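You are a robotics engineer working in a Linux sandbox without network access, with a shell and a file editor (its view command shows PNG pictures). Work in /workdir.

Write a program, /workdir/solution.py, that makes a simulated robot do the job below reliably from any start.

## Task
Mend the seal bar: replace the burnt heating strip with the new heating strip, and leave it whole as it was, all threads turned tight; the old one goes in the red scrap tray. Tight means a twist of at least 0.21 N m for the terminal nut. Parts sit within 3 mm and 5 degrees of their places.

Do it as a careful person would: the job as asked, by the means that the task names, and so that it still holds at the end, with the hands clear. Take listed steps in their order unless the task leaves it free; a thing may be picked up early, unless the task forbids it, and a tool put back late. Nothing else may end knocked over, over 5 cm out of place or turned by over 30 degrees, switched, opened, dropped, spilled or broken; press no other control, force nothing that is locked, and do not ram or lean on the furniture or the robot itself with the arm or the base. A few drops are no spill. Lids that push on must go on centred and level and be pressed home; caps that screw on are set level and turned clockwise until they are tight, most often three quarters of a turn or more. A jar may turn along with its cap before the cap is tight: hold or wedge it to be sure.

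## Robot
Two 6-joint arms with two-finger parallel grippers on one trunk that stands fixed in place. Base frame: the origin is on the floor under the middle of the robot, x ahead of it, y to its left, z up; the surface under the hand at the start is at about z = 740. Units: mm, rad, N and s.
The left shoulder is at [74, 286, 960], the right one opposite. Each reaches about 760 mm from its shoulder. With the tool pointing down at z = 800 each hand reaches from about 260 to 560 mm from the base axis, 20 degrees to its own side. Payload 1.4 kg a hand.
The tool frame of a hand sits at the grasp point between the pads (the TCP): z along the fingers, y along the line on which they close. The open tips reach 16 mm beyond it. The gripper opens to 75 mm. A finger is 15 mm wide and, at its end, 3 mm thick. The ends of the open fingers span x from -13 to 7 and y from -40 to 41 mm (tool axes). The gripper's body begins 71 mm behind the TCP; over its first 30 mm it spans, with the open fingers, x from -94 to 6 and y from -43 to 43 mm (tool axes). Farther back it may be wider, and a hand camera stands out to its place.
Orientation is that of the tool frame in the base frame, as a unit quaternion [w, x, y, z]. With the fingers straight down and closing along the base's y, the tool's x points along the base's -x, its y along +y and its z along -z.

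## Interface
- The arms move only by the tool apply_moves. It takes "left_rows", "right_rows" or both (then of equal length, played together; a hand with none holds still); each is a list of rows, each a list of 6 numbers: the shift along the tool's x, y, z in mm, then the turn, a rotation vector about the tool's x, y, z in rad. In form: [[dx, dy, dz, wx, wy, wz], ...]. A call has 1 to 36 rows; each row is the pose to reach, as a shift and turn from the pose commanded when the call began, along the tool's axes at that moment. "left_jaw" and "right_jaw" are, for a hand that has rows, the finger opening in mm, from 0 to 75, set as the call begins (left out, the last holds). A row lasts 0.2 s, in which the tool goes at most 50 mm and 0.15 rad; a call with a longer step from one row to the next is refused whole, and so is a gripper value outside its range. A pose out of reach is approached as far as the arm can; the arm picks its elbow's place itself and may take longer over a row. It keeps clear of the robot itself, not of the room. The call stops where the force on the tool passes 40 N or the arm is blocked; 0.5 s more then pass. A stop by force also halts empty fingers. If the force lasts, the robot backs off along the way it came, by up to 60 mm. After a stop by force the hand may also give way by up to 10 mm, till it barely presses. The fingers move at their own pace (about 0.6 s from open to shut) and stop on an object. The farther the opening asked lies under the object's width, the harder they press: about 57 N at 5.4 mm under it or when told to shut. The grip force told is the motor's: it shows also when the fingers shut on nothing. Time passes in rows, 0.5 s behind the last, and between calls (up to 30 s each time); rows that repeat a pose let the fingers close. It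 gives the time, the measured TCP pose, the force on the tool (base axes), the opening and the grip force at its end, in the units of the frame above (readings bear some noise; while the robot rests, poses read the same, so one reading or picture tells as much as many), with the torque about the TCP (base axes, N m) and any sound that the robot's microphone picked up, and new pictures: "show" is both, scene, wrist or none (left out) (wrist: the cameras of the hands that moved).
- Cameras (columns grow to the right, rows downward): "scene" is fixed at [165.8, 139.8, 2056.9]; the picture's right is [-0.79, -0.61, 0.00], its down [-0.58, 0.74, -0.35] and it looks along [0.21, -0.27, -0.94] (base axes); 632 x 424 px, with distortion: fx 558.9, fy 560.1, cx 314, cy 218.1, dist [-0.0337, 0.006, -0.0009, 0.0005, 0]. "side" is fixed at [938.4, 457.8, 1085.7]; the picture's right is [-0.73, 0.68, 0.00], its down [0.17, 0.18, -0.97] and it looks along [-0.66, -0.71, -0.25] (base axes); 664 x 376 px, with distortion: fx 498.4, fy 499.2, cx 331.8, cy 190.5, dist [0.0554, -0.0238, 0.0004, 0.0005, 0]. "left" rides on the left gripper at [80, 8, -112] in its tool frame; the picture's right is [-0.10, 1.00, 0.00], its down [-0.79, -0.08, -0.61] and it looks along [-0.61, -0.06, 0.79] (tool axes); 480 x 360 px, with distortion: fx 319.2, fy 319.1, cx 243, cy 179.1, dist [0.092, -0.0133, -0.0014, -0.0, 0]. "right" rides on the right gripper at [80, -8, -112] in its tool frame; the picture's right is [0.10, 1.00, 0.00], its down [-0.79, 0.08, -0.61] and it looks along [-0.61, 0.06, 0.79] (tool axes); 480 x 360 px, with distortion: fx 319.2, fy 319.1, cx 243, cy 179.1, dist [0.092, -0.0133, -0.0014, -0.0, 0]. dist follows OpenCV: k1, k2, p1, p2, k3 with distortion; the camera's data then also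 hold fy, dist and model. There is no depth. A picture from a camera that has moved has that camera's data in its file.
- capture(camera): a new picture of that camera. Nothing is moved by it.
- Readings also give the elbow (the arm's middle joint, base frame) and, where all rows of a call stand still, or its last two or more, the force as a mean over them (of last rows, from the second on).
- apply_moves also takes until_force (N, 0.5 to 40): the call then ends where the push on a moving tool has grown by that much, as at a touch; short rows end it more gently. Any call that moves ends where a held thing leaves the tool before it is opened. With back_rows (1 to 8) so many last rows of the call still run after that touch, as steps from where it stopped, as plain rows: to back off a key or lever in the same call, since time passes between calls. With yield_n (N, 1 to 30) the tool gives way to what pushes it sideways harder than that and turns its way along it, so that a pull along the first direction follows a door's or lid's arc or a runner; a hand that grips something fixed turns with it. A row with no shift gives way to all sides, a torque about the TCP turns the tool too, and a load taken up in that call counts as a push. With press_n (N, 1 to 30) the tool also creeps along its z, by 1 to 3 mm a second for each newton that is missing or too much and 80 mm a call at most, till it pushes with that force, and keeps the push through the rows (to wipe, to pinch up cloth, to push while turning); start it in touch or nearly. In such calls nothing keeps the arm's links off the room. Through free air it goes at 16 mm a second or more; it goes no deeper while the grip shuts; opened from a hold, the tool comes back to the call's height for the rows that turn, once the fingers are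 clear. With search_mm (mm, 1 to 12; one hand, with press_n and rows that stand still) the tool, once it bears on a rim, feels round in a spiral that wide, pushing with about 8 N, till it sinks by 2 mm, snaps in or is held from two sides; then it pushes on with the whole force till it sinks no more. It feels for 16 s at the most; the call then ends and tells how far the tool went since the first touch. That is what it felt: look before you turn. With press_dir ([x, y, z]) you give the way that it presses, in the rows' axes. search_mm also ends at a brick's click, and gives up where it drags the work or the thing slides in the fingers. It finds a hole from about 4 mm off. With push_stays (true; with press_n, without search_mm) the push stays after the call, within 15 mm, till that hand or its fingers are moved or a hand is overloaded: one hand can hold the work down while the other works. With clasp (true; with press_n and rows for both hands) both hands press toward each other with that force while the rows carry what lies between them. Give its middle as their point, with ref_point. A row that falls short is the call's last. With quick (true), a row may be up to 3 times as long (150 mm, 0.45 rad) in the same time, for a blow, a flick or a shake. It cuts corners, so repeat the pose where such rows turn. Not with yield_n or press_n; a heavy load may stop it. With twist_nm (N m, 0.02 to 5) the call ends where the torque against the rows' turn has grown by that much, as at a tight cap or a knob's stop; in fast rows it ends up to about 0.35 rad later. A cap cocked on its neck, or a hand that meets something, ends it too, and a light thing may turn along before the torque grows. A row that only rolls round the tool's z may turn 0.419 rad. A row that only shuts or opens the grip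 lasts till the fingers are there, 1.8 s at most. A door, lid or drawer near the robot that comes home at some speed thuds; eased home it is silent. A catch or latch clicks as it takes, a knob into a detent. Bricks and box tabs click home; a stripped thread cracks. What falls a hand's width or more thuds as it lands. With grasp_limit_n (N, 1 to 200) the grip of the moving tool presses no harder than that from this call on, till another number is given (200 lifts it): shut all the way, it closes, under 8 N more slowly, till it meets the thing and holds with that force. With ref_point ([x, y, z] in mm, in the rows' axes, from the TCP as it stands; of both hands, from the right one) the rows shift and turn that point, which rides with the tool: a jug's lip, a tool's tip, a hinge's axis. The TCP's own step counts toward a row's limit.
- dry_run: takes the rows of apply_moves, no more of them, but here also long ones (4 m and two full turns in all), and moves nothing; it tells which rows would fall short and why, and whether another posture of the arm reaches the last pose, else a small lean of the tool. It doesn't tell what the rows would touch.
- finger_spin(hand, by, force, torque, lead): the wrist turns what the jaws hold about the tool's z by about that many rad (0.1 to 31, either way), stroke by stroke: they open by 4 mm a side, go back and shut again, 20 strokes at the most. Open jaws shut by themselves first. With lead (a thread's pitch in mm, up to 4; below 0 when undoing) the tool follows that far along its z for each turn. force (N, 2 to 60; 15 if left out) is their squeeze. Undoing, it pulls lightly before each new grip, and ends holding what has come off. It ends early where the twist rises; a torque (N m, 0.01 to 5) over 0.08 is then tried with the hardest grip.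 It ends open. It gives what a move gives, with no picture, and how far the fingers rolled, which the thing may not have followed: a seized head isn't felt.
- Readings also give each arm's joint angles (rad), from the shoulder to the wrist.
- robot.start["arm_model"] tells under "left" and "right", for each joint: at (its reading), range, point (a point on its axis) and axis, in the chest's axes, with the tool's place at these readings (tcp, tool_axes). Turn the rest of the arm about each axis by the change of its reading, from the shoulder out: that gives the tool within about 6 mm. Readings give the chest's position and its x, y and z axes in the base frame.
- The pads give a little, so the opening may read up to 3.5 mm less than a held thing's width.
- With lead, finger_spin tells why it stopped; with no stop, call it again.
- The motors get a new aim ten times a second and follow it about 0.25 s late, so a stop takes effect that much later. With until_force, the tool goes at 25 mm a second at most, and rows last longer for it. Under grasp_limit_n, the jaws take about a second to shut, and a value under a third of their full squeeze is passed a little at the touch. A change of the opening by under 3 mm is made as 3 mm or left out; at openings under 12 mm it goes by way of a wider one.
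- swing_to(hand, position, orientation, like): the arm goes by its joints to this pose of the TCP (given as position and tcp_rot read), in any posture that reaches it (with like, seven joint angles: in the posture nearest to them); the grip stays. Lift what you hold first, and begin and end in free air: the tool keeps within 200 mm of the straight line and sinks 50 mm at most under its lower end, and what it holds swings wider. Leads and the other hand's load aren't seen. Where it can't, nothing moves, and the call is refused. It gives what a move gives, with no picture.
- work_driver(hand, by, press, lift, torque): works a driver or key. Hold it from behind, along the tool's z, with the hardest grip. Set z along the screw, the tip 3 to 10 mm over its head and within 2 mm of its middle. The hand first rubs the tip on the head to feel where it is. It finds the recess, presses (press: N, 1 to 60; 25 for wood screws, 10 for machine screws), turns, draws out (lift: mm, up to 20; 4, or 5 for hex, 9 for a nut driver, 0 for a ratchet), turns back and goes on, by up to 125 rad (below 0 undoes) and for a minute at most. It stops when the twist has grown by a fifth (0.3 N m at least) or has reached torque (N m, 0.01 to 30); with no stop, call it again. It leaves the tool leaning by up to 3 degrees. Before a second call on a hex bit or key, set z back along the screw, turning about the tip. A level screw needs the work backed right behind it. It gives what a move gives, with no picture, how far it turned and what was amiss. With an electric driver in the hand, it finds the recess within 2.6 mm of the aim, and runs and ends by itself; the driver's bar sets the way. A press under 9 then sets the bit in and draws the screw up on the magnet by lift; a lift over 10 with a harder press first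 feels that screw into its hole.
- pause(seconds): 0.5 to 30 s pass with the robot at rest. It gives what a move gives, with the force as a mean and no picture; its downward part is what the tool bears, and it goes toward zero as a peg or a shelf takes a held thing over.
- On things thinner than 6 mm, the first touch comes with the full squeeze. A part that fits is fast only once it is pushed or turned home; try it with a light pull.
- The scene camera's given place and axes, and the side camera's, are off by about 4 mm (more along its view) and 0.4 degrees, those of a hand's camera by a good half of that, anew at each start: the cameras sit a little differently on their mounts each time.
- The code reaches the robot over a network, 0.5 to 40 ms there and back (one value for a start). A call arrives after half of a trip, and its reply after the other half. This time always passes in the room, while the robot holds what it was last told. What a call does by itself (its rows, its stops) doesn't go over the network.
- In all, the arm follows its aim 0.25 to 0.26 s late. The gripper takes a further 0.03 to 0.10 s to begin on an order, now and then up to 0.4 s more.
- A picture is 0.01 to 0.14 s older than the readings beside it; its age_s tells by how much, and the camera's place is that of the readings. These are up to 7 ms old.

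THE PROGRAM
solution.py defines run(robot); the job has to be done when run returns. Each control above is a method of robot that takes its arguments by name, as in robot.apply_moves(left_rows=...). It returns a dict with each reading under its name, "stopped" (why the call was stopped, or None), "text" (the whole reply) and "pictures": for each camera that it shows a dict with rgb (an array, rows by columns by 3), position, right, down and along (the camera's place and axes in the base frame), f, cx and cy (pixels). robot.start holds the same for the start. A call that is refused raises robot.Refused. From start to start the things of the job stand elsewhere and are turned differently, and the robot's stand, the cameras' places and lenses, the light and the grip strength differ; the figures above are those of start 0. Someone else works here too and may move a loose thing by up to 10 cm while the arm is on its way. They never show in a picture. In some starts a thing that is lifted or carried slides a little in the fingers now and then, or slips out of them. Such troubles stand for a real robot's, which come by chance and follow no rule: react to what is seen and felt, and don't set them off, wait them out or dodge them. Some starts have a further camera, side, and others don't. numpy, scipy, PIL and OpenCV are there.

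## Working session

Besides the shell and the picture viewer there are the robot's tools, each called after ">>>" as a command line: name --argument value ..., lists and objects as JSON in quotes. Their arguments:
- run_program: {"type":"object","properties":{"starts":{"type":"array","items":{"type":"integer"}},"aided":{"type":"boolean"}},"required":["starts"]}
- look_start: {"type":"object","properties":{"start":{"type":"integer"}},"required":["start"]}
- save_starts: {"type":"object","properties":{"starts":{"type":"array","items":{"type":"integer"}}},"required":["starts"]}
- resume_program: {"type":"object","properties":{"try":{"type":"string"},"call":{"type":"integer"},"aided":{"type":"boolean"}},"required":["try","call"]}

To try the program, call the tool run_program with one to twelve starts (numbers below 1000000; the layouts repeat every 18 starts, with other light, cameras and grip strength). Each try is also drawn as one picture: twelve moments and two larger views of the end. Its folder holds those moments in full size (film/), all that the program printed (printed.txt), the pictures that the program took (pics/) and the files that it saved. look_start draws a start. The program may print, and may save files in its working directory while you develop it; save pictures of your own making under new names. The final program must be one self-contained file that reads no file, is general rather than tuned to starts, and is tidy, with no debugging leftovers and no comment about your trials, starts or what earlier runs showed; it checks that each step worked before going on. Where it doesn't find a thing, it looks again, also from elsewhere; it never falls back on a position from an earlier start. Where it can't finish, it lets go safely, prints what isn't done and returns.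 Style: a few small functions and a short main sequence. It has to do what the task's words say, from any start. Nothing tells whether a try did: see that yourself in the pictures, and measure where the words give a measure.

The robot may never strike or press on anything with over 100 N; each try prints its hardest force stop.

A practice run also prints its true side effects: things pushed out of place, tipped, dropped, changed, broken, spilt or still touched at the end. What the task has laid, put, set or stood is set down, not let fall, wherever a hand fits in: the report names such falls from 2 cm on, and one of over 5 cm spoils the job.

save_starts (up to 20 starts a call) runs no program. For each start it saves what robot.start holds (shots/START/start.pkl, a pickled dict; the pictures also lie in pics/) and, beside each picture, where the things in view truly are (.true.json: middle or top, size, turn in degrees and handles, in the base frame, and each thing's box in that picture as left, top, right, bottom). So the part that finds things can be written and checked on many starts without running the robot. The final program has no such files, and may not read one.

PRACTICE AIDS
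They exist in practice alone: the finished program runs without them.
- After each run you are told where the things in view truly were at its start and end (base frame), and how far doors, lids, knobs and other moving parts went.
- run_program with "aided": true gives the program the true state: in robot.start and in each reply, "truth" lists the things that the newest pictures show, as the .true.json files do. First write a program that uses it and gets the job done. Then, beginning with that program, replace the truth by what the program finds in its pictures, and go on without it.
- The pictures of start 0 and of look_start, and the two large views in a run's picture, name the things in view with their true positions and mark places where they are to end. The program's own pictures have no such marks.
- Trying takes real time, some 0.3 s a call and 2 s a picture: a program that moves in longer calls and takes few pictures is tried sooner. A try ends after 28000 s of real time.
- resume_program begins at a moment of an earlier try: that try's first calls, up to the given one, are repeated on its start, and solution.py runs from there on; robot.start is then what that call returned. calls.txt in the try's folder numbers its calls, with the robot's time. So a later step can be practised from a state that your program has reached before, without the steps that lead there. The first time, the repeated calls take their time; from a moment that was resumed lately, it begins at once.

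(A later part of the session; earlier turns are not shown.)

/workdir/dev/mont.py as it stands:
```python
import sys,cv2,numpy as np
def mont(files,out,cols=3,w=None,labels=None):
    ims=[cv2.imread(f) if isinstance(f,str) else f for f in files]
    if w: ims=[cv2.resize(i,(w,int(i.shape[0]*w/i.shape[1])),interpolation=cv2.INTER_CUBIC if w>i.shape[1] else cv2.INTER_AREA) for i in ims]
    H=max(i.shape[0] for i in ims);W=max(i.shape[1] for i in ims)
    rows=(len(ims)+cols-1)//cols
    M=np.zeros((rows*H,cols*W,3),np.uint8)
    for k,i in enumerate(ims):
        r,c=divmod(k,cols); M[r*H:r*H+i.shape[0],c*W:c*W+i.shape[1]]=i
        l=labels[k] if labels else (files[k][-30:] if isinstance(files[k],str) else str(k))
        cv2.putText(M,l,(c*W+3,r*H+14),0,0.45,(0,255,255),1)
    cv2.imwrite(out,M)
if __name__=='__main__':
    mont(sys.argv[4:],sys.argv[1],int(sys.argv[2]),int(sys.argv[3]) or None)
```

View /workdir/view/a.png

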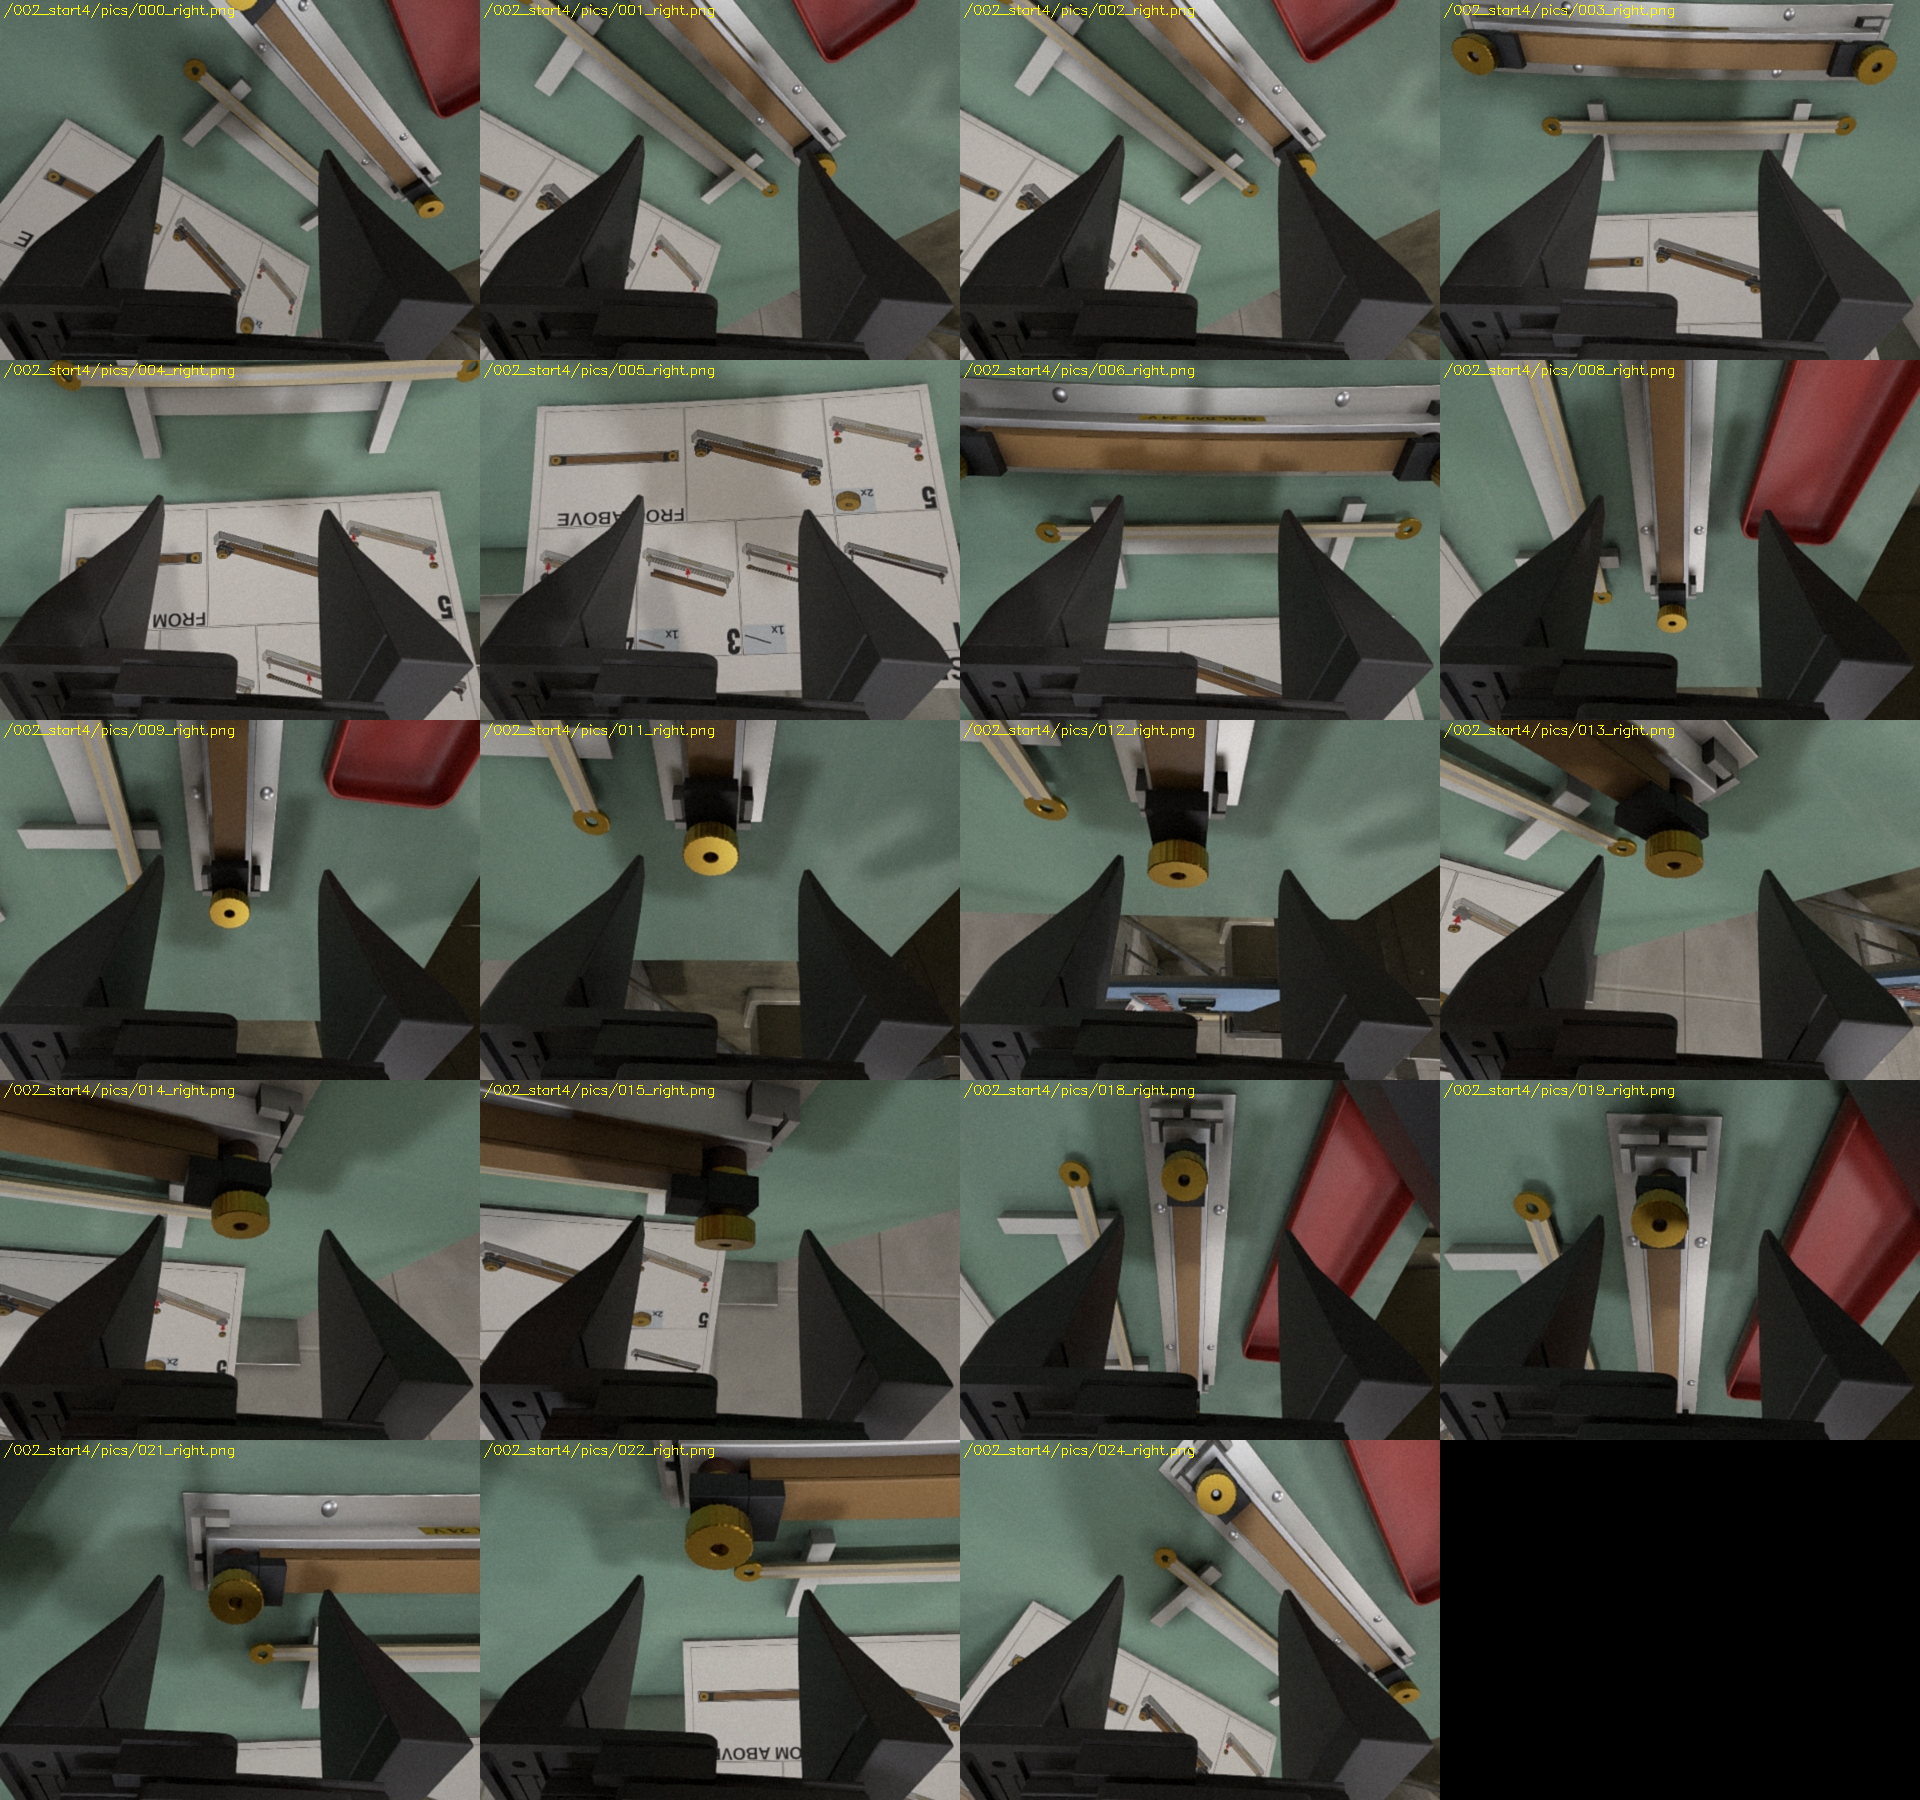

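```bash
cd /workdir; cat > dev/zoom.py <<'E'
import sys,cv2,numpy as np
sys.path.insert(0,'/workdir/dev')
from mont import mont
def crop(f,x0,y0,x1,y1,k=4,flip=True,gain=None):
    im=cv2.imread(f)[y0:y1,x0:x1]
    im=cv2.resize(im,None,fx=k,fy=k,interpolation=cv2.INTER_CUBIC)
    if gain: im=(255*(im/255.)**gain).astype(np.uint8)
    return im[::-1,::-1].copy() if flip else im
E
python3 -c "
import sys;sys.path.insert(0,'dev')
from zoom import *
P='runs/002_start4/pics/'
mont([crop(P+'005_right.png',0,0,480,300,2,gain=0.8),crop(P+'015_right.png',140,0,380,180,4,gain=0.55),crop(P+'013_right.png',100,0,340,180,4,gain=0.55),crop(P+'022_right.png',140,0,380,180,4,gain=0.55)],'view/a.png',2)
import pickle
L=pickle.load(open('runs/002_start4/log.pkl','rb'))
for l in L[4:7]: print(l['tag'],l['r']['text']); print(l['r'].keys())
print(L[3]['r']['truth'])
"
```

```text
leaf t: 4.9
left_position: [293.9, 406.4, 964.1]
left_tcp_rot: [-0.006, 0.001, 1.0, 0.005]
left_ft_force: [-0.2, 0.3, -0.4]
left_moment: [-0.01, -0.02, -0.01]
left_opening: 75.0
left_grasp_force: 0.0
left_joint angles: [-0.358, 0.106, 0.0, 1.778, 1.264, 1.585, -0.36]
left_elbow: [105.0, 316.8, 1222.9]
right_position: [425.8, -194.0, 931.4]
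right_tcp_rot: [0.077, 0.383, 0.92, -0.032]
right_ft_force: [0.2, -0.1, 1.4]
right_moment: [0.0, 0.08, -0.05]
right_opening: 75.0
right_grasp_force: 0.0
right_joint angles: [0.248, 0.435, 0.0, 1.468, 1.154, 1.716, 1.03]
right_elbow: [186.9, -268.1, 1199.0]
right joints allow a turn about the tool's z of: [0.873, -3.142]
chest position: [-0.0, -0.0, 959.9]
chest axes: [[1.0, 0.0, 0.0], [0.0, 1.0, 0.0], [0.0, 0.0, 1.0]]
dict_keys(['stopped', 'text', 't', 'left_position', 'left_tcp_rot', 'left_ft_force', 'left_moment', 'left_opening', 'left_grasp_force', 'left_joint angles', 'left_elbow', 'right_position', 'right_tcp_rot', 'right_ft_force', 'right_moment', 'right_opening', 'right_grasp_force', 'right_joint angles', 'right_elbow', "right joints allow a turn about the tool's z of", 'chest position', 'chest axes', 'truth', 'pictures'])
leaf2 t: 6.5
left_position: [293.8, 406.5, 964.1]
left_tcp_rot: [-0.006, 0.0, 1.0, 0.005]
left_ft_force: [0.2, 0.2, 0.3]
left_moment: [0.03, 0.0, 0.04]
left_opening: 75.0
left_grasp_force: 0.1
left_joint angles: [-0.358, 0.106, 0.0, 1.778, 1.264, 1.585, -0.36]
left_elbow: [105.0, 316.8, 1222.9]
right_position: [480.6, -248.7, 1003.0]
right_tcp_rot: [0.086, 0.383, 0.919, -0.035]
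right_ft_force: [-7.7, 0.4, -2.2]
right_moment: [0.01, -0.07, -0.01]
right_opening: 75.0
right_grasp_force: 0.1
right_joint angles: [0.098, 0.668, 0.0, 0.815, 1.539, 1.712, 0.88]
right_elbow: [243.2, -282.0, 1167.1]
right hand out of reach, approached as far as the arm can: row 4 (row 4: joint 4 at its end (1 is at the shoulder); short by 15.0 mm and 0.0 rad)
right joints allow a turn about the tool's z of: [1.047, 0.0]
chest position: [-0.0, -0.0, 959.9]
chest axes: [[1.0, 0.0, 0.0], [0.0, 1.0, 0.0], [0.0, 0.0, 1.0]]
dict_keys(['stopped', 'text', 't', 'left_position', 'left_tcp_rot', 'left_ft_force', 'left_moment', 'left_opening', 'left_grasp_force', 'left_joint angles', 'left_elbow', 'right_position', 'right_tcp_rot', 'right_ft_force', 'right_moment', 'right_opening', 'right_grasp_force', 'right_joint angles', 'right_elbow', 'right hand out of reach, approached as far as the arm can', "right joints allow a turn about the tool's z of", 'chest position', 'chest axes', 'truth', 'pictures'])
mid45 t: 8.4
left_position: [293.9, 406.4, 964.1]
left_tcp_rot: [-0.006, 0.001, 1.0, 0.005]
left_ft_force: [-0.2, -0.5, -0.3]
left_moment: [-0.03, -0.02, 0.0]
left_opening: 75.0
left_grasp_force: 0.0
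left_joint angles: [-0.358, 0.106, 0.0, 1.778, 1.264, 1.585, -0.36]
left_elbow: [105.0, 316.8, 1222.9]
right_position: [362.6, -129.8, 876.5]
right_tcp_rot: [0.001, 0.381, 0.924, -0.006]
right_ft_force: [4.3, 1.5, -0.8]
right_moment: [-0.09, 0.02, 0.02]
right_opening: 75.0
right_grasp_force: 0.0
right_joint angles: [0.4, 0.412, 0.0, 1.742, 0.995, 1.581, 1.182]
right_elbow: [176.0, -251.1, 1202.0]
right joints allow a turn about the tool's z of: [0.873, -3.316]
chest position: [-0.0, -0.0, 959.9]
chest axes: [[1.0, 0.0, 0.0], [0.0, 1.0, 0.0], [0.0, 0.0, 1.0]]
dict_keys(['stopped', 'text', 't', 'left_position', 'left_tcp_rot', 'left_ft_force', 'left_moment', 'left_opening', 'left_grasp_force', 'left_joint angles', 'left_elbow', 'right_position', 'right_tcp_rot', 'right_ft_force', 'right_moment', 'right_opening', 'right_grasp_force', 'right_joint angles', 'right_elbow', "right joints allow a turn about the tool's z of", 'chest position', 'chest axes', 'truth', 'pictures'])
[{'name': 'new heating strip', 'centre': [443.0, -176.0, 756.0], 'size': [338.0, 22.0, 4.0], 'yaw': -134.0, 'tilt': 0, 'foot_top_z': [754.0, 758.0]}, {'name': 'non-stick cover', 'centre': [368.0, -135.0, 775.0], 'size': [288.0, 22.0, 16.0], 'yaw': -135.0, 'tilt': 0, 'foot_top_z': [767.0, 783.0]}, {'name': 'end clamp', 'centre': [475.0, -29.0, 787.0], 'size': [39.0, 26.0, 14.0], 'yaw': -135.0, 'tilt': 0, 'foot_top_z': [780.0, 794.0]}, {'name': 'end clamp', 'centre': [262.0, -242.0, 787.0], 'size': [39.0, 26.0, 14.0], 'yaw': 45.0, 'tilt': 0, 'foot_top_z': [780.0, 794.0]}, {'name': 'terminal nut', 'centre': [480.0, -23.0, 802.0], 'size': [28.0, 28.0, 16.0], 'yaw': -135.0, 'tilt': 0, 'foot_top_z': [794.0, 810.0]}, {'name': 'terminal nut', 'centre': [257.0, -247.0, 802.0], 'size': [28.0, 28.0, 16.0], 'yaw': -135.0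, 'tilt': 0, 'foot_top_z': [794.0, 810.0]}, {'name': 'scrap', 'top': [215.0, -108.0, 744.0], 'size': [374.0, 79.0], 'yaw': -142.0}, {'name': 'seal bar', 'centre': [368.0, -135.0, 775.0], 'size': [350.0, 32.0, 61.0], 'yaw': -135.0, 'tilt': 0, 'foot_top_z': [744.0, 805.0]}, {'name': 'strip rest', 'centre': [461.0, -194.0, 747.0], 'size': [236.0, 100.0, 14.0], 'yaw': -134.0, 'tilt': 0, 'foot_top_z': [740.0, 754.0]}, {'name': 'red scrap tray', 'centre': [215.0, -108.0, 752.0], 'size': [380.0, 85.0, 25.0], 'yaw': -142.0, 'tilt': 0, 'foot_top_z': [740.0, 765.0]}, {'name': 'leaflet', 'centre': [606.0, -345.0, 873.0], 'size': [420.0, 193.0, 265.0], 'yaw': -132.0, 'tilt': 0, 'foot_top_z': [740.0, 1005.0]}]
```

View /workdir/view/a.png

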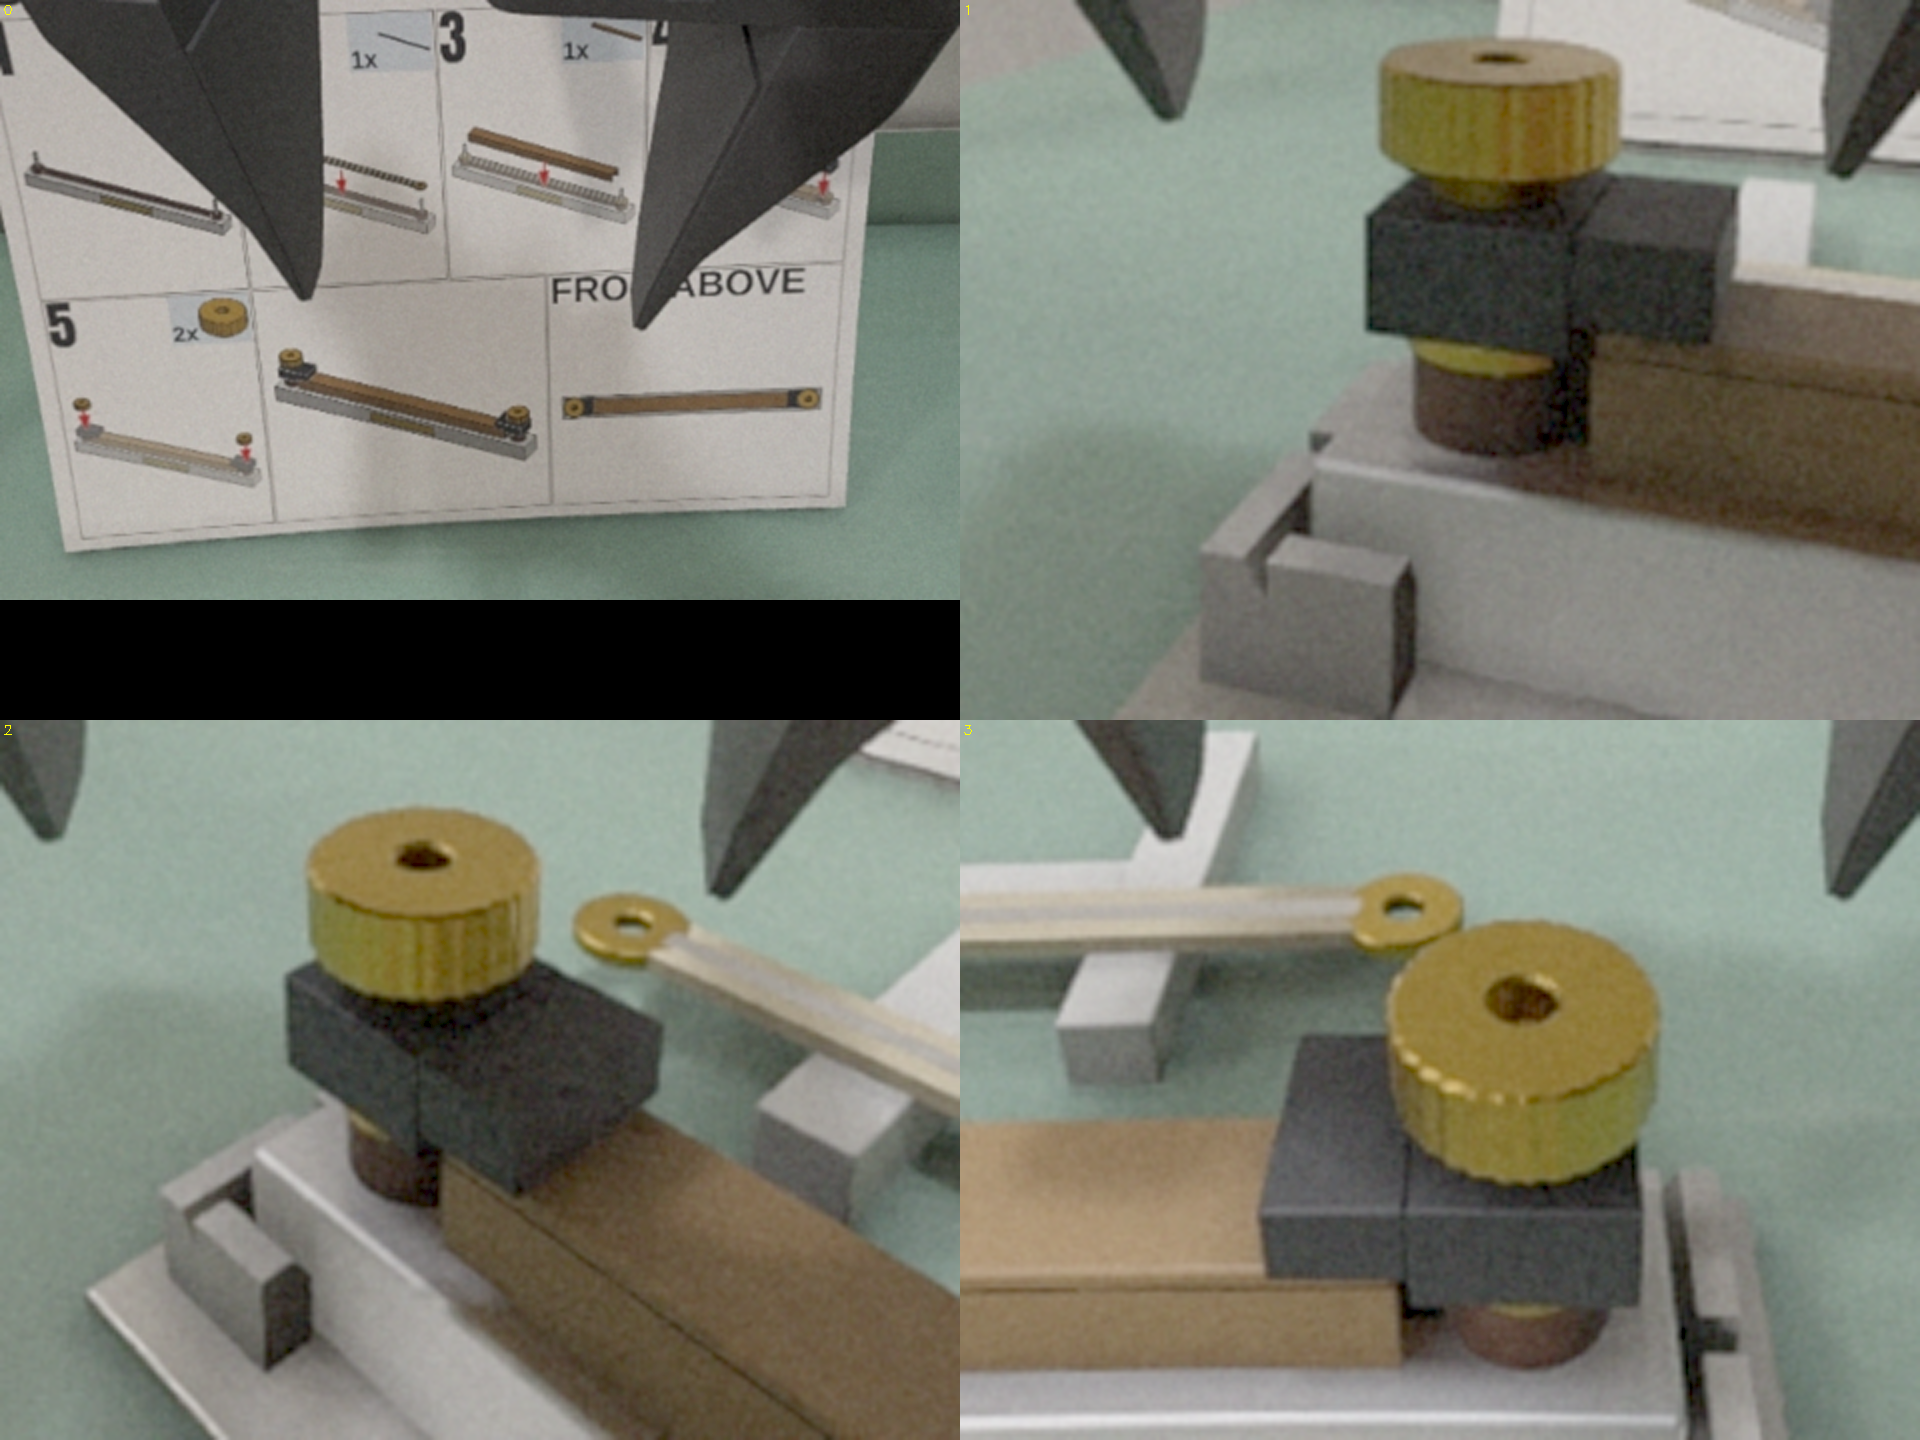

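```bash
cd /workdir; cat > dev/grid.py <<'E'
import sys,cv2,numpy as np
def grid(f,x0,y0,x1,y1,k=4,gain=0.6,step=20):
    im=(cv2.imread(f) if isinstance(f,str) else f)[y0:y1,x0:x1]
    im=cv2.resize(im,None,fx=k,fy=k,interpolation=cv2.INTER_CUBIC)
    im=(255*(im/255.)**gain).astype(np.uint8)
    for x in range((x0+step-1)//step*step,x1,step):
        X=int((x-x0+.5)*k); cv2.putText(im,str(x),(X-12,12),0,0.4,(255,0,0),1)
        for y in range((y0+step-1)//step*step,y1,step):
            Y=int((y-y0+.5)*k); cv2.circle(im,(X,Y),1,(255,0,0),-1)
    for y in range((y0+step-1)//step*step,y1,step):
        cv2.putText(im,str(y),(0,int((y-y0+.5)*k)+4),0,0.4,(255,0,0),1)
    return im
E
python3 -c "
import sys;sys.path.insert(0,'dev')
from grid import *;from mont import mont
P='runs/002_start4/pics/'
mont([grid(P+'003_right.png',0,0,240,180),grid(P+'003_right.png',240,0,480,180),grid(P+'019_right.png',110,20,350,200),grid(P+'021_right.png',160,30,400,210)],'view/a.png',2,labels=['']*4)
"
```

```text
(no output)
```

View /workdir/view/a.png

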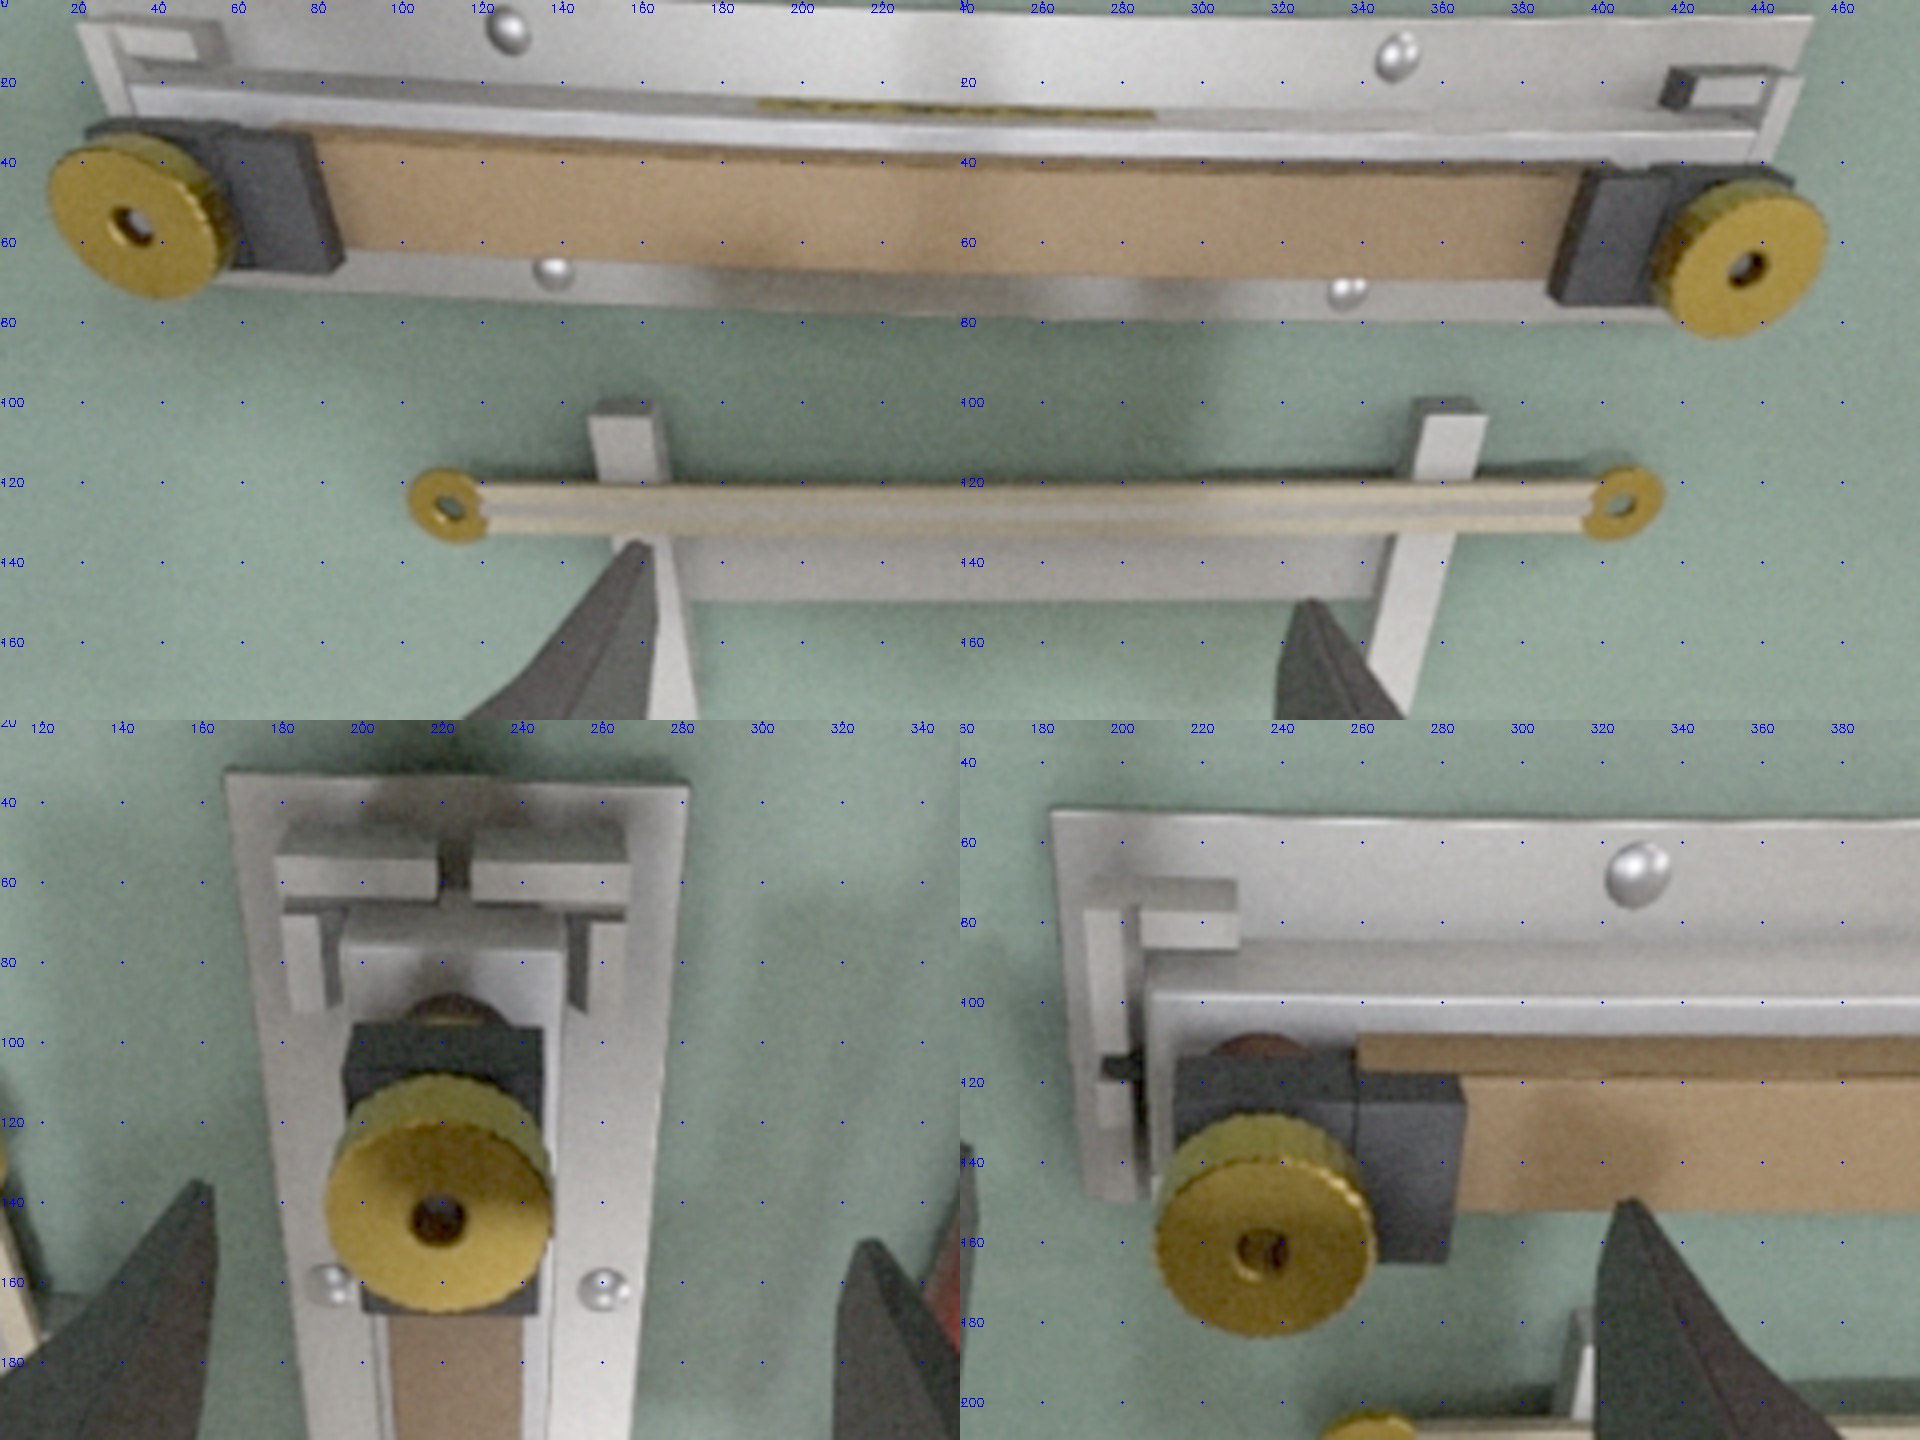

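```bash
cd /workdir; cat > dev/vis.py <<'E'
import cv2
import numpy as np
from scipy.spatial import ConvexHull
from scipy.spatial.transform import Rotation

def pose(p=(0, 0, 0), turn=(0, 0, 0)):
    T = np.eye(4)
    T[:3, :3] = turn if np.shape(turn) == (3, 3) else Rotation.from_rotvec(turn).as_matrix()
    T[:3, 3] = p
    return T
def flat(x, y, z=0.0, yaw=0.0): return pose((x, y, z), (0, 0, yaw))
def inv(T): return pose(-T[:3, :3].T @ T[:3, 3], T[:3, :3].T)
def twist(T): return np.r_[T[:3, 3], Rotation.from_matrix(T[:3, :3]).as_rotvec()]
def untwist(v): return pose(v[:3], v[3:])
def carry(T, points): return np.asarray(points, float) @ T[:3, :3].T + T[:3, 3]
def unit(v): return v / (np.linalg.norm(v, axis=-1, keepdims=True) + 1e-12)

GREEN, STEEL, BRASS, BLACK = (105, 135, 115), (150, 150, 150), (140, 105, 25), (35, 36, 38)
TAN, MICA, BROWN, RED, HOLE = (145, 105, 62), (170, 155, 120), (60, 35, 27), (130, 35, 35), (45, 35, 15)

class Solid:
    def __init__(self, corners, colour, spacing=3.0):
        hull = ConvexHull(corners)
        self.corners, self.colour = hull.points[hull.vertices], np.log(np.add(colour, 20.0))
        self.planes = np.unique(hull.equations.round(6), axis=0)
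        rows = []
        for i, j, k in ((i, j, k) for i, near in enumerate(hull.neighbors) for k, j in enumerate(near) if i < j):
            n1, n2 = hull.equations[i, :3], hull.equations[j, :3]
            if spacing and n1 @ n2 < 0.9999:
                a, b = hull.points[np.delete(hull.simplices[i], k)]
                count = int(np.linalg.norm(b - a) / spacing) + 1
                rows += [np.r_[a + (b - a) * (s + 0.5) / count, (b - a) / count, n1, n2] for s in range(count)]
        self.edges = np.reshape(rows, (-1, 4, 3))

def box(x, y, z, colour, spacing=3.0):
    return Solid([(a, b, c) for a in x for b in y for c in z], colour, spacing)
def disc(x, radius, z, colour, y=0.0):
    turns = np.linspace(0, 2 * np.pi, 32 if radius > 6 else 16, endpoint=False)
    r = radius * (1.003 if radius > 6 else 1.013)
    return Solid([(x + r * np.cos(a), y + r * np.sin(a), c) for a in turns for c in z], colour, 2.0 if radius < 6 else 3.0)

class Part:
    def __init__(self, name, solids, place=None):
        self.name, self.solids, self.place = name, solids, place

class View:
    def __init__(self, pic, place=None):
        self.pic, self.rgb = pic, pic["rgb"].astype(np.float32)
        axes = Rotation.from_matrix(np.column_stack([pic["right"], pic["down"], pic["along"]])).as_matrix()
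        self.place = pose(pic["position"], axes) if place is None else place
        self.f, self.slopes = pic["f"], {}
    def pixels(self, xy):
        k1, k2, p1, p2, k3 = self.pic.get("dist", np.zeros(5))
        x, y = xy[..., 0], xy[..., 1]
        r2 = np.minimum(x * x + y * y, 1.5)
        k = 1 + r2 * (k1 + r2 * (k2 + r2 * k3))
        u = x * k + 2 * p1 * x * y + p2 * (r2 + 2 * x * x)
        v = y * k + 2 * p2 * x * y + p1 * (r2 + 2 * y * y)
        return np.stack([self.f * u + self.pic["cx"], self.pic.get("fy", self.f) * v + self.pic["cy"]], -1)
    def project(self, points):
        c = carry(inv(self.place), points)
        return self.pixels(c[..., :2] / np.maximum(c[..., 2:], 1.0))
    def inside(self, px, margin=3):
        return ((px > margin) & (px < np.array(self.rgb.shape[1::-1]) - 1 - margin)).all(-1)
    def on_level(self, px, z):
        pic = self.pic
        K = np.array([[self.f, 0, pic["cx"]], [0, pic.get("fy", self.f), pic["cy"]], [0, 0, 1]])
        xy = cv2.undistortPoints(np.reshape(px, (-1, 1, 2)).astype(float), K, np.array(pic.get("dist", np.zeros(5)), float))[:, 0]
        rays = np.c_[xy, np.ones(len(xy))] @ self.place[:3, :3].T
        return self.place[:3, 3] + rays * ((z - self.place[2, 3]) / rays[:, 2:])
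    def slope(self, blur):
        if blur not in self.slopes:
            smooth = cv2.GaussianBlur(self.rgb, (0, 0), blur)
            level = cv2.GaussianBlur(self.rgb, (0, 0), 3 + 1.5 * blur) + 0.18 * self.rgb.mean()
            gain = 2.5 * np.hypot(blur, 1.0) / 8
            self.slopes[blur] = [cv2.Sobel(smooth, cv2.CV_32F, *d) * gain / level for d in ((1, 0), (0, 1))]
        return self.slopes[blur]

def cast(view, parts, xy):
    rays = np.c_[xy, np.ones(len(xy))]
    depth, colour, normal = np.full(len(xy), 1e5), np.tile(np.log(np.add(GREEN, 20.0)), (len(xy), 1)), np.zeros((len(xy), 3))
    for part in parts:
        T = inv(view.place) @ part.place
        for solid in part.solids:
            c = carry(T, solid.corners)
            hit = np.arange(len(xy))
            if c[:, 2].min() > 1:
                span = c[:, :2] / c[:, 2:]
                hit = np.flatnonzero(((xy >= span.min(0)) & (xy <= span.max(0))).all(1))
            if not len(hit):
                continue
            n = solid.planes[:, :3] @ T[:3, :3].T
            rate = rays[hit] @ n.T + 1e-12
            t = (n @ T[:3, 3] - solid.planes[:, 3]) / rate
            entries = np.where(rate < 0, t, -np.inf)
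            enter = entries.max(1)
            good = (enter < np.where(rate > 0, t, np.inf).min(1)) & (enter > 0) & (enter < depth[hit])
            hit = hit[good]
            depth[hit], colour[hit], normal[hit] = enter[good], solid.colour, n[entries.argmax(1)[good]]
    return depth, colour, normal

class Outline:
    def __init__(self, view, movers, others):
        rows, ids = [], []
        for part in movers:
            T = inv(view.place) @ part.place
            for k, solid in enumerate(part.solids):
                e = solid.edges @ T[:3, :3].T
                e[:, 0] += T[:3, 3]
                rows.append(e); ids += [(part.name, k, i) for i in range(len(e))]
        e = np.concatenate(rows)
        front1, front2 = (e[:, 0] * e[:, 2]).sum(1) < 0, (e[:, 0] * e[:, 3]).sum(1) < 0
        sharp = (e[:, 2] * e[:, 3]).sum(1) < 0.85
        keep = np.where(sharp, front1 | front2, front1 != front2) & (e[:, 0, 2] > 30)
        keep[keep] = view.inside(view.pixels(e[keep, 0, :2] / e[keep, 0, 2:]))
        idx = np.flatnonzero(keep)
        P, along = e[keep, 0], e[keep, 1]
        xy = P[:, :2] / P[:, 2:]
        step = (along[:, :2] - xy * along[:, 2:]) / P[:, 2:]
        n = unit(step[:, ::-1] * [1, -1])
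        d, c, m = cast(view, movers + others, np.concatenate([xy, xy - n * 1.5 / view.f, xy + n * 1.5 / view.f]))
        (d, _, _), (_, c1, c2), (_, m1, m2) = np.split(d, 3), np.split(c, 3), np.split(m, 3)
        change = c2 - c1
        grey = change.mean(1, keepdims=True)
        crease = np.abs(change).max(1) < 0.01
        keep = (d > P[:, 2] - 0.3) & (~crease | ((m1 * m2).sum(1) < 0.7))
        seek = unit(np.where(crease[:, None], 1.0, change - 0.8 * grey))
        full = np.where(crease, 0.35, 0.6 * (seek * change).sum(1))
        self.view, self.P, self.n, self.crease = view, P[keep], n[keep], crease[keep]
        self.seek = (seek / np.maximum(full, 0.05)[:, None])[keep].astype(np.float32)
        self.weight = (np.minimum(np.linalg.norm(step, axis=1) * view.f, 5) / 5 * np.where(crease, 0.4, 1))[keep]
        self.ids = [ids[i] for i in idx[keep]]
    def match(self, xy, blur, pick=slice(None)):
        px = self.view.pixels(xy).astype(np.float32)
        gx, gy = (cv2.remap(g, px, None, cv2.INTER_LINEAR) for g in self.view.slope(blur))
        n, seek = self.n[pick].astype(np.float32), self.seek[pick]
        r = np.einsum("hnc,nc->hn", gx, seek * n[:, :1]) + np.einsum("hnc,nc->hn", gy, seek * n[:, 1:])
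        return np.where(self.crease[pick], np.abs(r), r)
    def motion(self, frame):
        F = inv(self.view.place) @ frame
        axes, arm = F[:3, :3].T, self.P - F[:3, 3]
        d = np.stack([np.broadcast_to(a, arm.shape) for a in axes] + [np.cross(a, arm) for a in axes])
        xy = self.P[:, :2] / self.P[:, 2:]
        return xy, (d[..., :2] - xy * d[..., 2:]) / self.P[:, 2:]
    def measure(self, reach, sigma):
        xy = self.P[:, :2] / self.P[:, 2:]
        s = np.arange(-reach, reach + 0.1, 0.5)
        r = self.match(xy + s[:, None, None] * self.n / self.view.f, 0.7)
        peak = (r[1:-1] >= r[:-2]) & (r[1:-1] > r[2:])
        worth = np.where(peak, np.tanh(r[1:-1]), 0) * np.exp(-0.5 * (s[1:-1, None] / sigma) ** 2)
        k, i = worth.argmax(0) + 1, np.arange(len(xy))
        a, b, c = r[k - 1, i], r[k, i], r[k + 1, i]
        offset = s[k] + 0.25 * np.clip((a - c) / np.minimum(a - 2 * b + c, -1e-6), -1, 1)
        return offset, np.where(worth.max(0) > 0, np.clip(1.5 * np.tanh(b) - 0.3, 0, 1), 0)

def rough_fit(outline, frame, sigma, tries):
    rng = np.random.default_rng(0)
    pick = rng.permutation(len(outline.P))[:250]
    xy, J = outline.motion(frame)
    xy, J, weight = xy[pick], J[:, pick] * sigma[:, None, None], outline.weight[pick]
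    across = (J * outline.n[pick]).sum(2) * outline.view.f
    stiffness = across @ across.T / len(pick)
    guesses = rng.normal(size=(tries, 6)) * 1.2
    for blur, scatter in ((3, 5), (3, 3), (3, 2), (1.5, 1.5), (1.5, 1), (1.5, 0.7), (0.7, 0.5), (0.7, 0)):
        r = outline.match(xy + np.tensordot(guesses, J, 1), blur, pick)
        score = np.tanh(np.maximum(r, -0.2)) @ weight / weight.sum() - 0.004 * (guesses ** 2).sum(1)
        best = guesses[np.argsort(-score)[:30]]
        if scatter:
            spread = np.linalg.cholesky(np.linalg.inv(stiffness / scatter ** 2 * 4 + np.eye(6) * 5 / scatter))
            guesses = np.r_[best, np.repeat(best, 15, 0) + rng.normal(size=(450, 6)) @ spread.T]
    return best[0] * sigma

def fit(view, movers, others, frame, sigma, tries=1500):
    "Returns the motion (base frame) that lays the movers' outline on the picture, the share found and the information."
    sigma = np.maximum(np.array(sigma, float) * [1, 1, 1, *[np.pi / 180] * 3], 1e-6)
    x, share, info = np.zeros(6), 0.0, np.zeros((6, 6))
    for reach in ([0, 0] if tries else []) + [4, 3, 2.5, 2.5]:
        moved = frame @ untwist(x) @ inv(frame)
        outline = Outline(view, [Part(p.name, p.solids, moved @ p.place) for p in movers], others)
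        if len(outline.P) < 12:
            return np.eye(4), 0.0, info
        here = frame @ pose(x[:3])
        if not reach:
            x += rough_fit(outline, here, sigma, tries)
            sigma_keep = sigma
            continue
        offset, found = outline.measure(reach, reach / 1.5)
        J = (outline.motion(here)[1] * outline.n).sum(2).T * view.f
        step = np.zeros(6)
        for _ in range(6):
            w = outline.weight * found / (1 + ((offset - J @ step) / (reach / 4)) ** 2)
            info = J.T @ (J * w[:, None])
            step = np.linalg.solve(info + np.diag(sigma ** -2.0), J.T @ (w * offset) - x / sigma ** 2)
        x += step
        share = (outline.weight * found * (np.abs(offset - J @ step) < 1.2)).sum() / outline.weight.sum()
    return frame @ untwist(x) @ inv(frame), share, info

def overlay(view, movers, others=(), k=2, gain=0.7):
    o = Outline(view, list(movers), list(others))
    im = cv2.resize((255 * (view.rgb[..., ::-1] / 255) ** gain).astype(np.uint8), None, fx=k, fy=k, interpolation=cv2.INTER_CUBIC)
    if len(o.P):
        off, found = o.measure(2.5, 2)
        for p, d, f in zip(view.pixels(o.P[:, :2] / o.P[:, 2:]), off, found):
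            cv2.circle(im, tuple(np.round(((p + .5) * k - .5) * 8).astype(int)), 8, (255, 0, 0) if f > .4 and abs(d) < 1 else (0, 0, 255), -1, cv2.LINE_AA, 3)
    return im
E
cat > dev/t2.py <<'E'
import sys;sys.path.insert(0,'dev')
from vis import *
import pickle
L=pickle.load(open('runs/002_start4/log.pkl','rb'))
B=flat(368.4,-135.1,740,np.radians(-135))
def pnp(i,pts):
    v=View(L[i]['r']['pictures']['right'])
    from scipy.optimize import least_squares
    P=carry(B,[p[0] for p in pts]);U=np.array([p[1] for p in pts],float);C=v.place.copy()
    def f(x):
        v.place=C@untwist(x);return np.r_[(v.project(P)-U).ravel(),x[:3]/30,x[3:]/0.2]
    r=least_squares(f,np.zeros(6));print(np.round(r.x[:3],1),np.degrees(r.x[3:]).round(1),r.fun.round(1));f(r.x);return v
v=pnp(3,[((158,0,70),(33.5,55.5)),((-158,0,70),(436.5,66)),((175,-16,26),(33,21)),((-175,-16,26),(440,32))]+[(carry(inv(B),carry(flat(443,-176,756,np.radians(-134)),[s*158,0,0])),u) for s,u in((1,(111.5,126)),(-1,(404.5,125)))])
for n,u,z in [('plate',(452,3.5),4),('screw',(349,13),5),('screw',(126,7),5),('screw',(337,72),5),('screw',(138,67),5),('pl',(240,79),4),('rest',(356,103),14),('rest',(371,103),14),('rest',(147,103),14),('rest',(162,103),14),('restmid',(250,149.5),4),('blk',(422,19),18),('blk',(421,26),18),('blk',(450,18),18),('blk',(442,18),18),('strip',(250,120),18),('strip',(250,132.5),18),('clamp',(398,43),54),('clamp',(390,76),54)]:
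    print(n,carry(inv(B),v.on_level(u,740+z)).round(1))
E
python3 dev/t2.py
```

```text
[ 5.2  6.6 -3.3] [ 1.7 -2.   4.4] [ 0.3  0.3 -0.1 -0.2 -1.3 -0.6 -0.7 -0.5  1.9 -0.1  0.3  1.4  0.2  0.2
 -0.1  0.2 -0.2  0.4]
plate [[-189.1  -33.9    4. ]]
screw [[-100.2  -27.5    5. ]]
screw [[101.3 -27.1   5. ]]
screw [[-100.5   24.6    5. ]]
screw [[100.3  24.4   5. ]]
pl [[-2.  33.4  4. ]]
rest [[-124.2   53.5   14. ]]
rest [[-139.7   53.4   14. ]]
rest [[94.9 58.  14. ]]
rest [[79.4 57.4 14. ]]
restmid [[-15.6 117.2   4. ]]
blk [[-160.7  -24.5   18. ]]
blk [[-161.9  -19.    18. ]]
blk [[-184.2  -24.9   18. ]]
blk [[-177.4  -25.    18. ]]
strip [[-13.5  72.4  18. ]]
strip [[-14.1  87.4  18. ]]
clamp [[-129.9  -13.4   54. ]]
clamp [[-131.8   12.9   54. ]]
```

```bash
cd /workdir; python3 -c "
import sys;sys.path.insert(0,'dev')
from grid import *;from mont import mont
P='shots/7/pics/'
mont([grid(P+'000_left.png',0,110,240,360,gain=0.5),grid(P+'000_left.png',240,110,480,360,gain=0.5)],'view/a.png',2,labels=['']*4)
"
```

```text
(no output)
```

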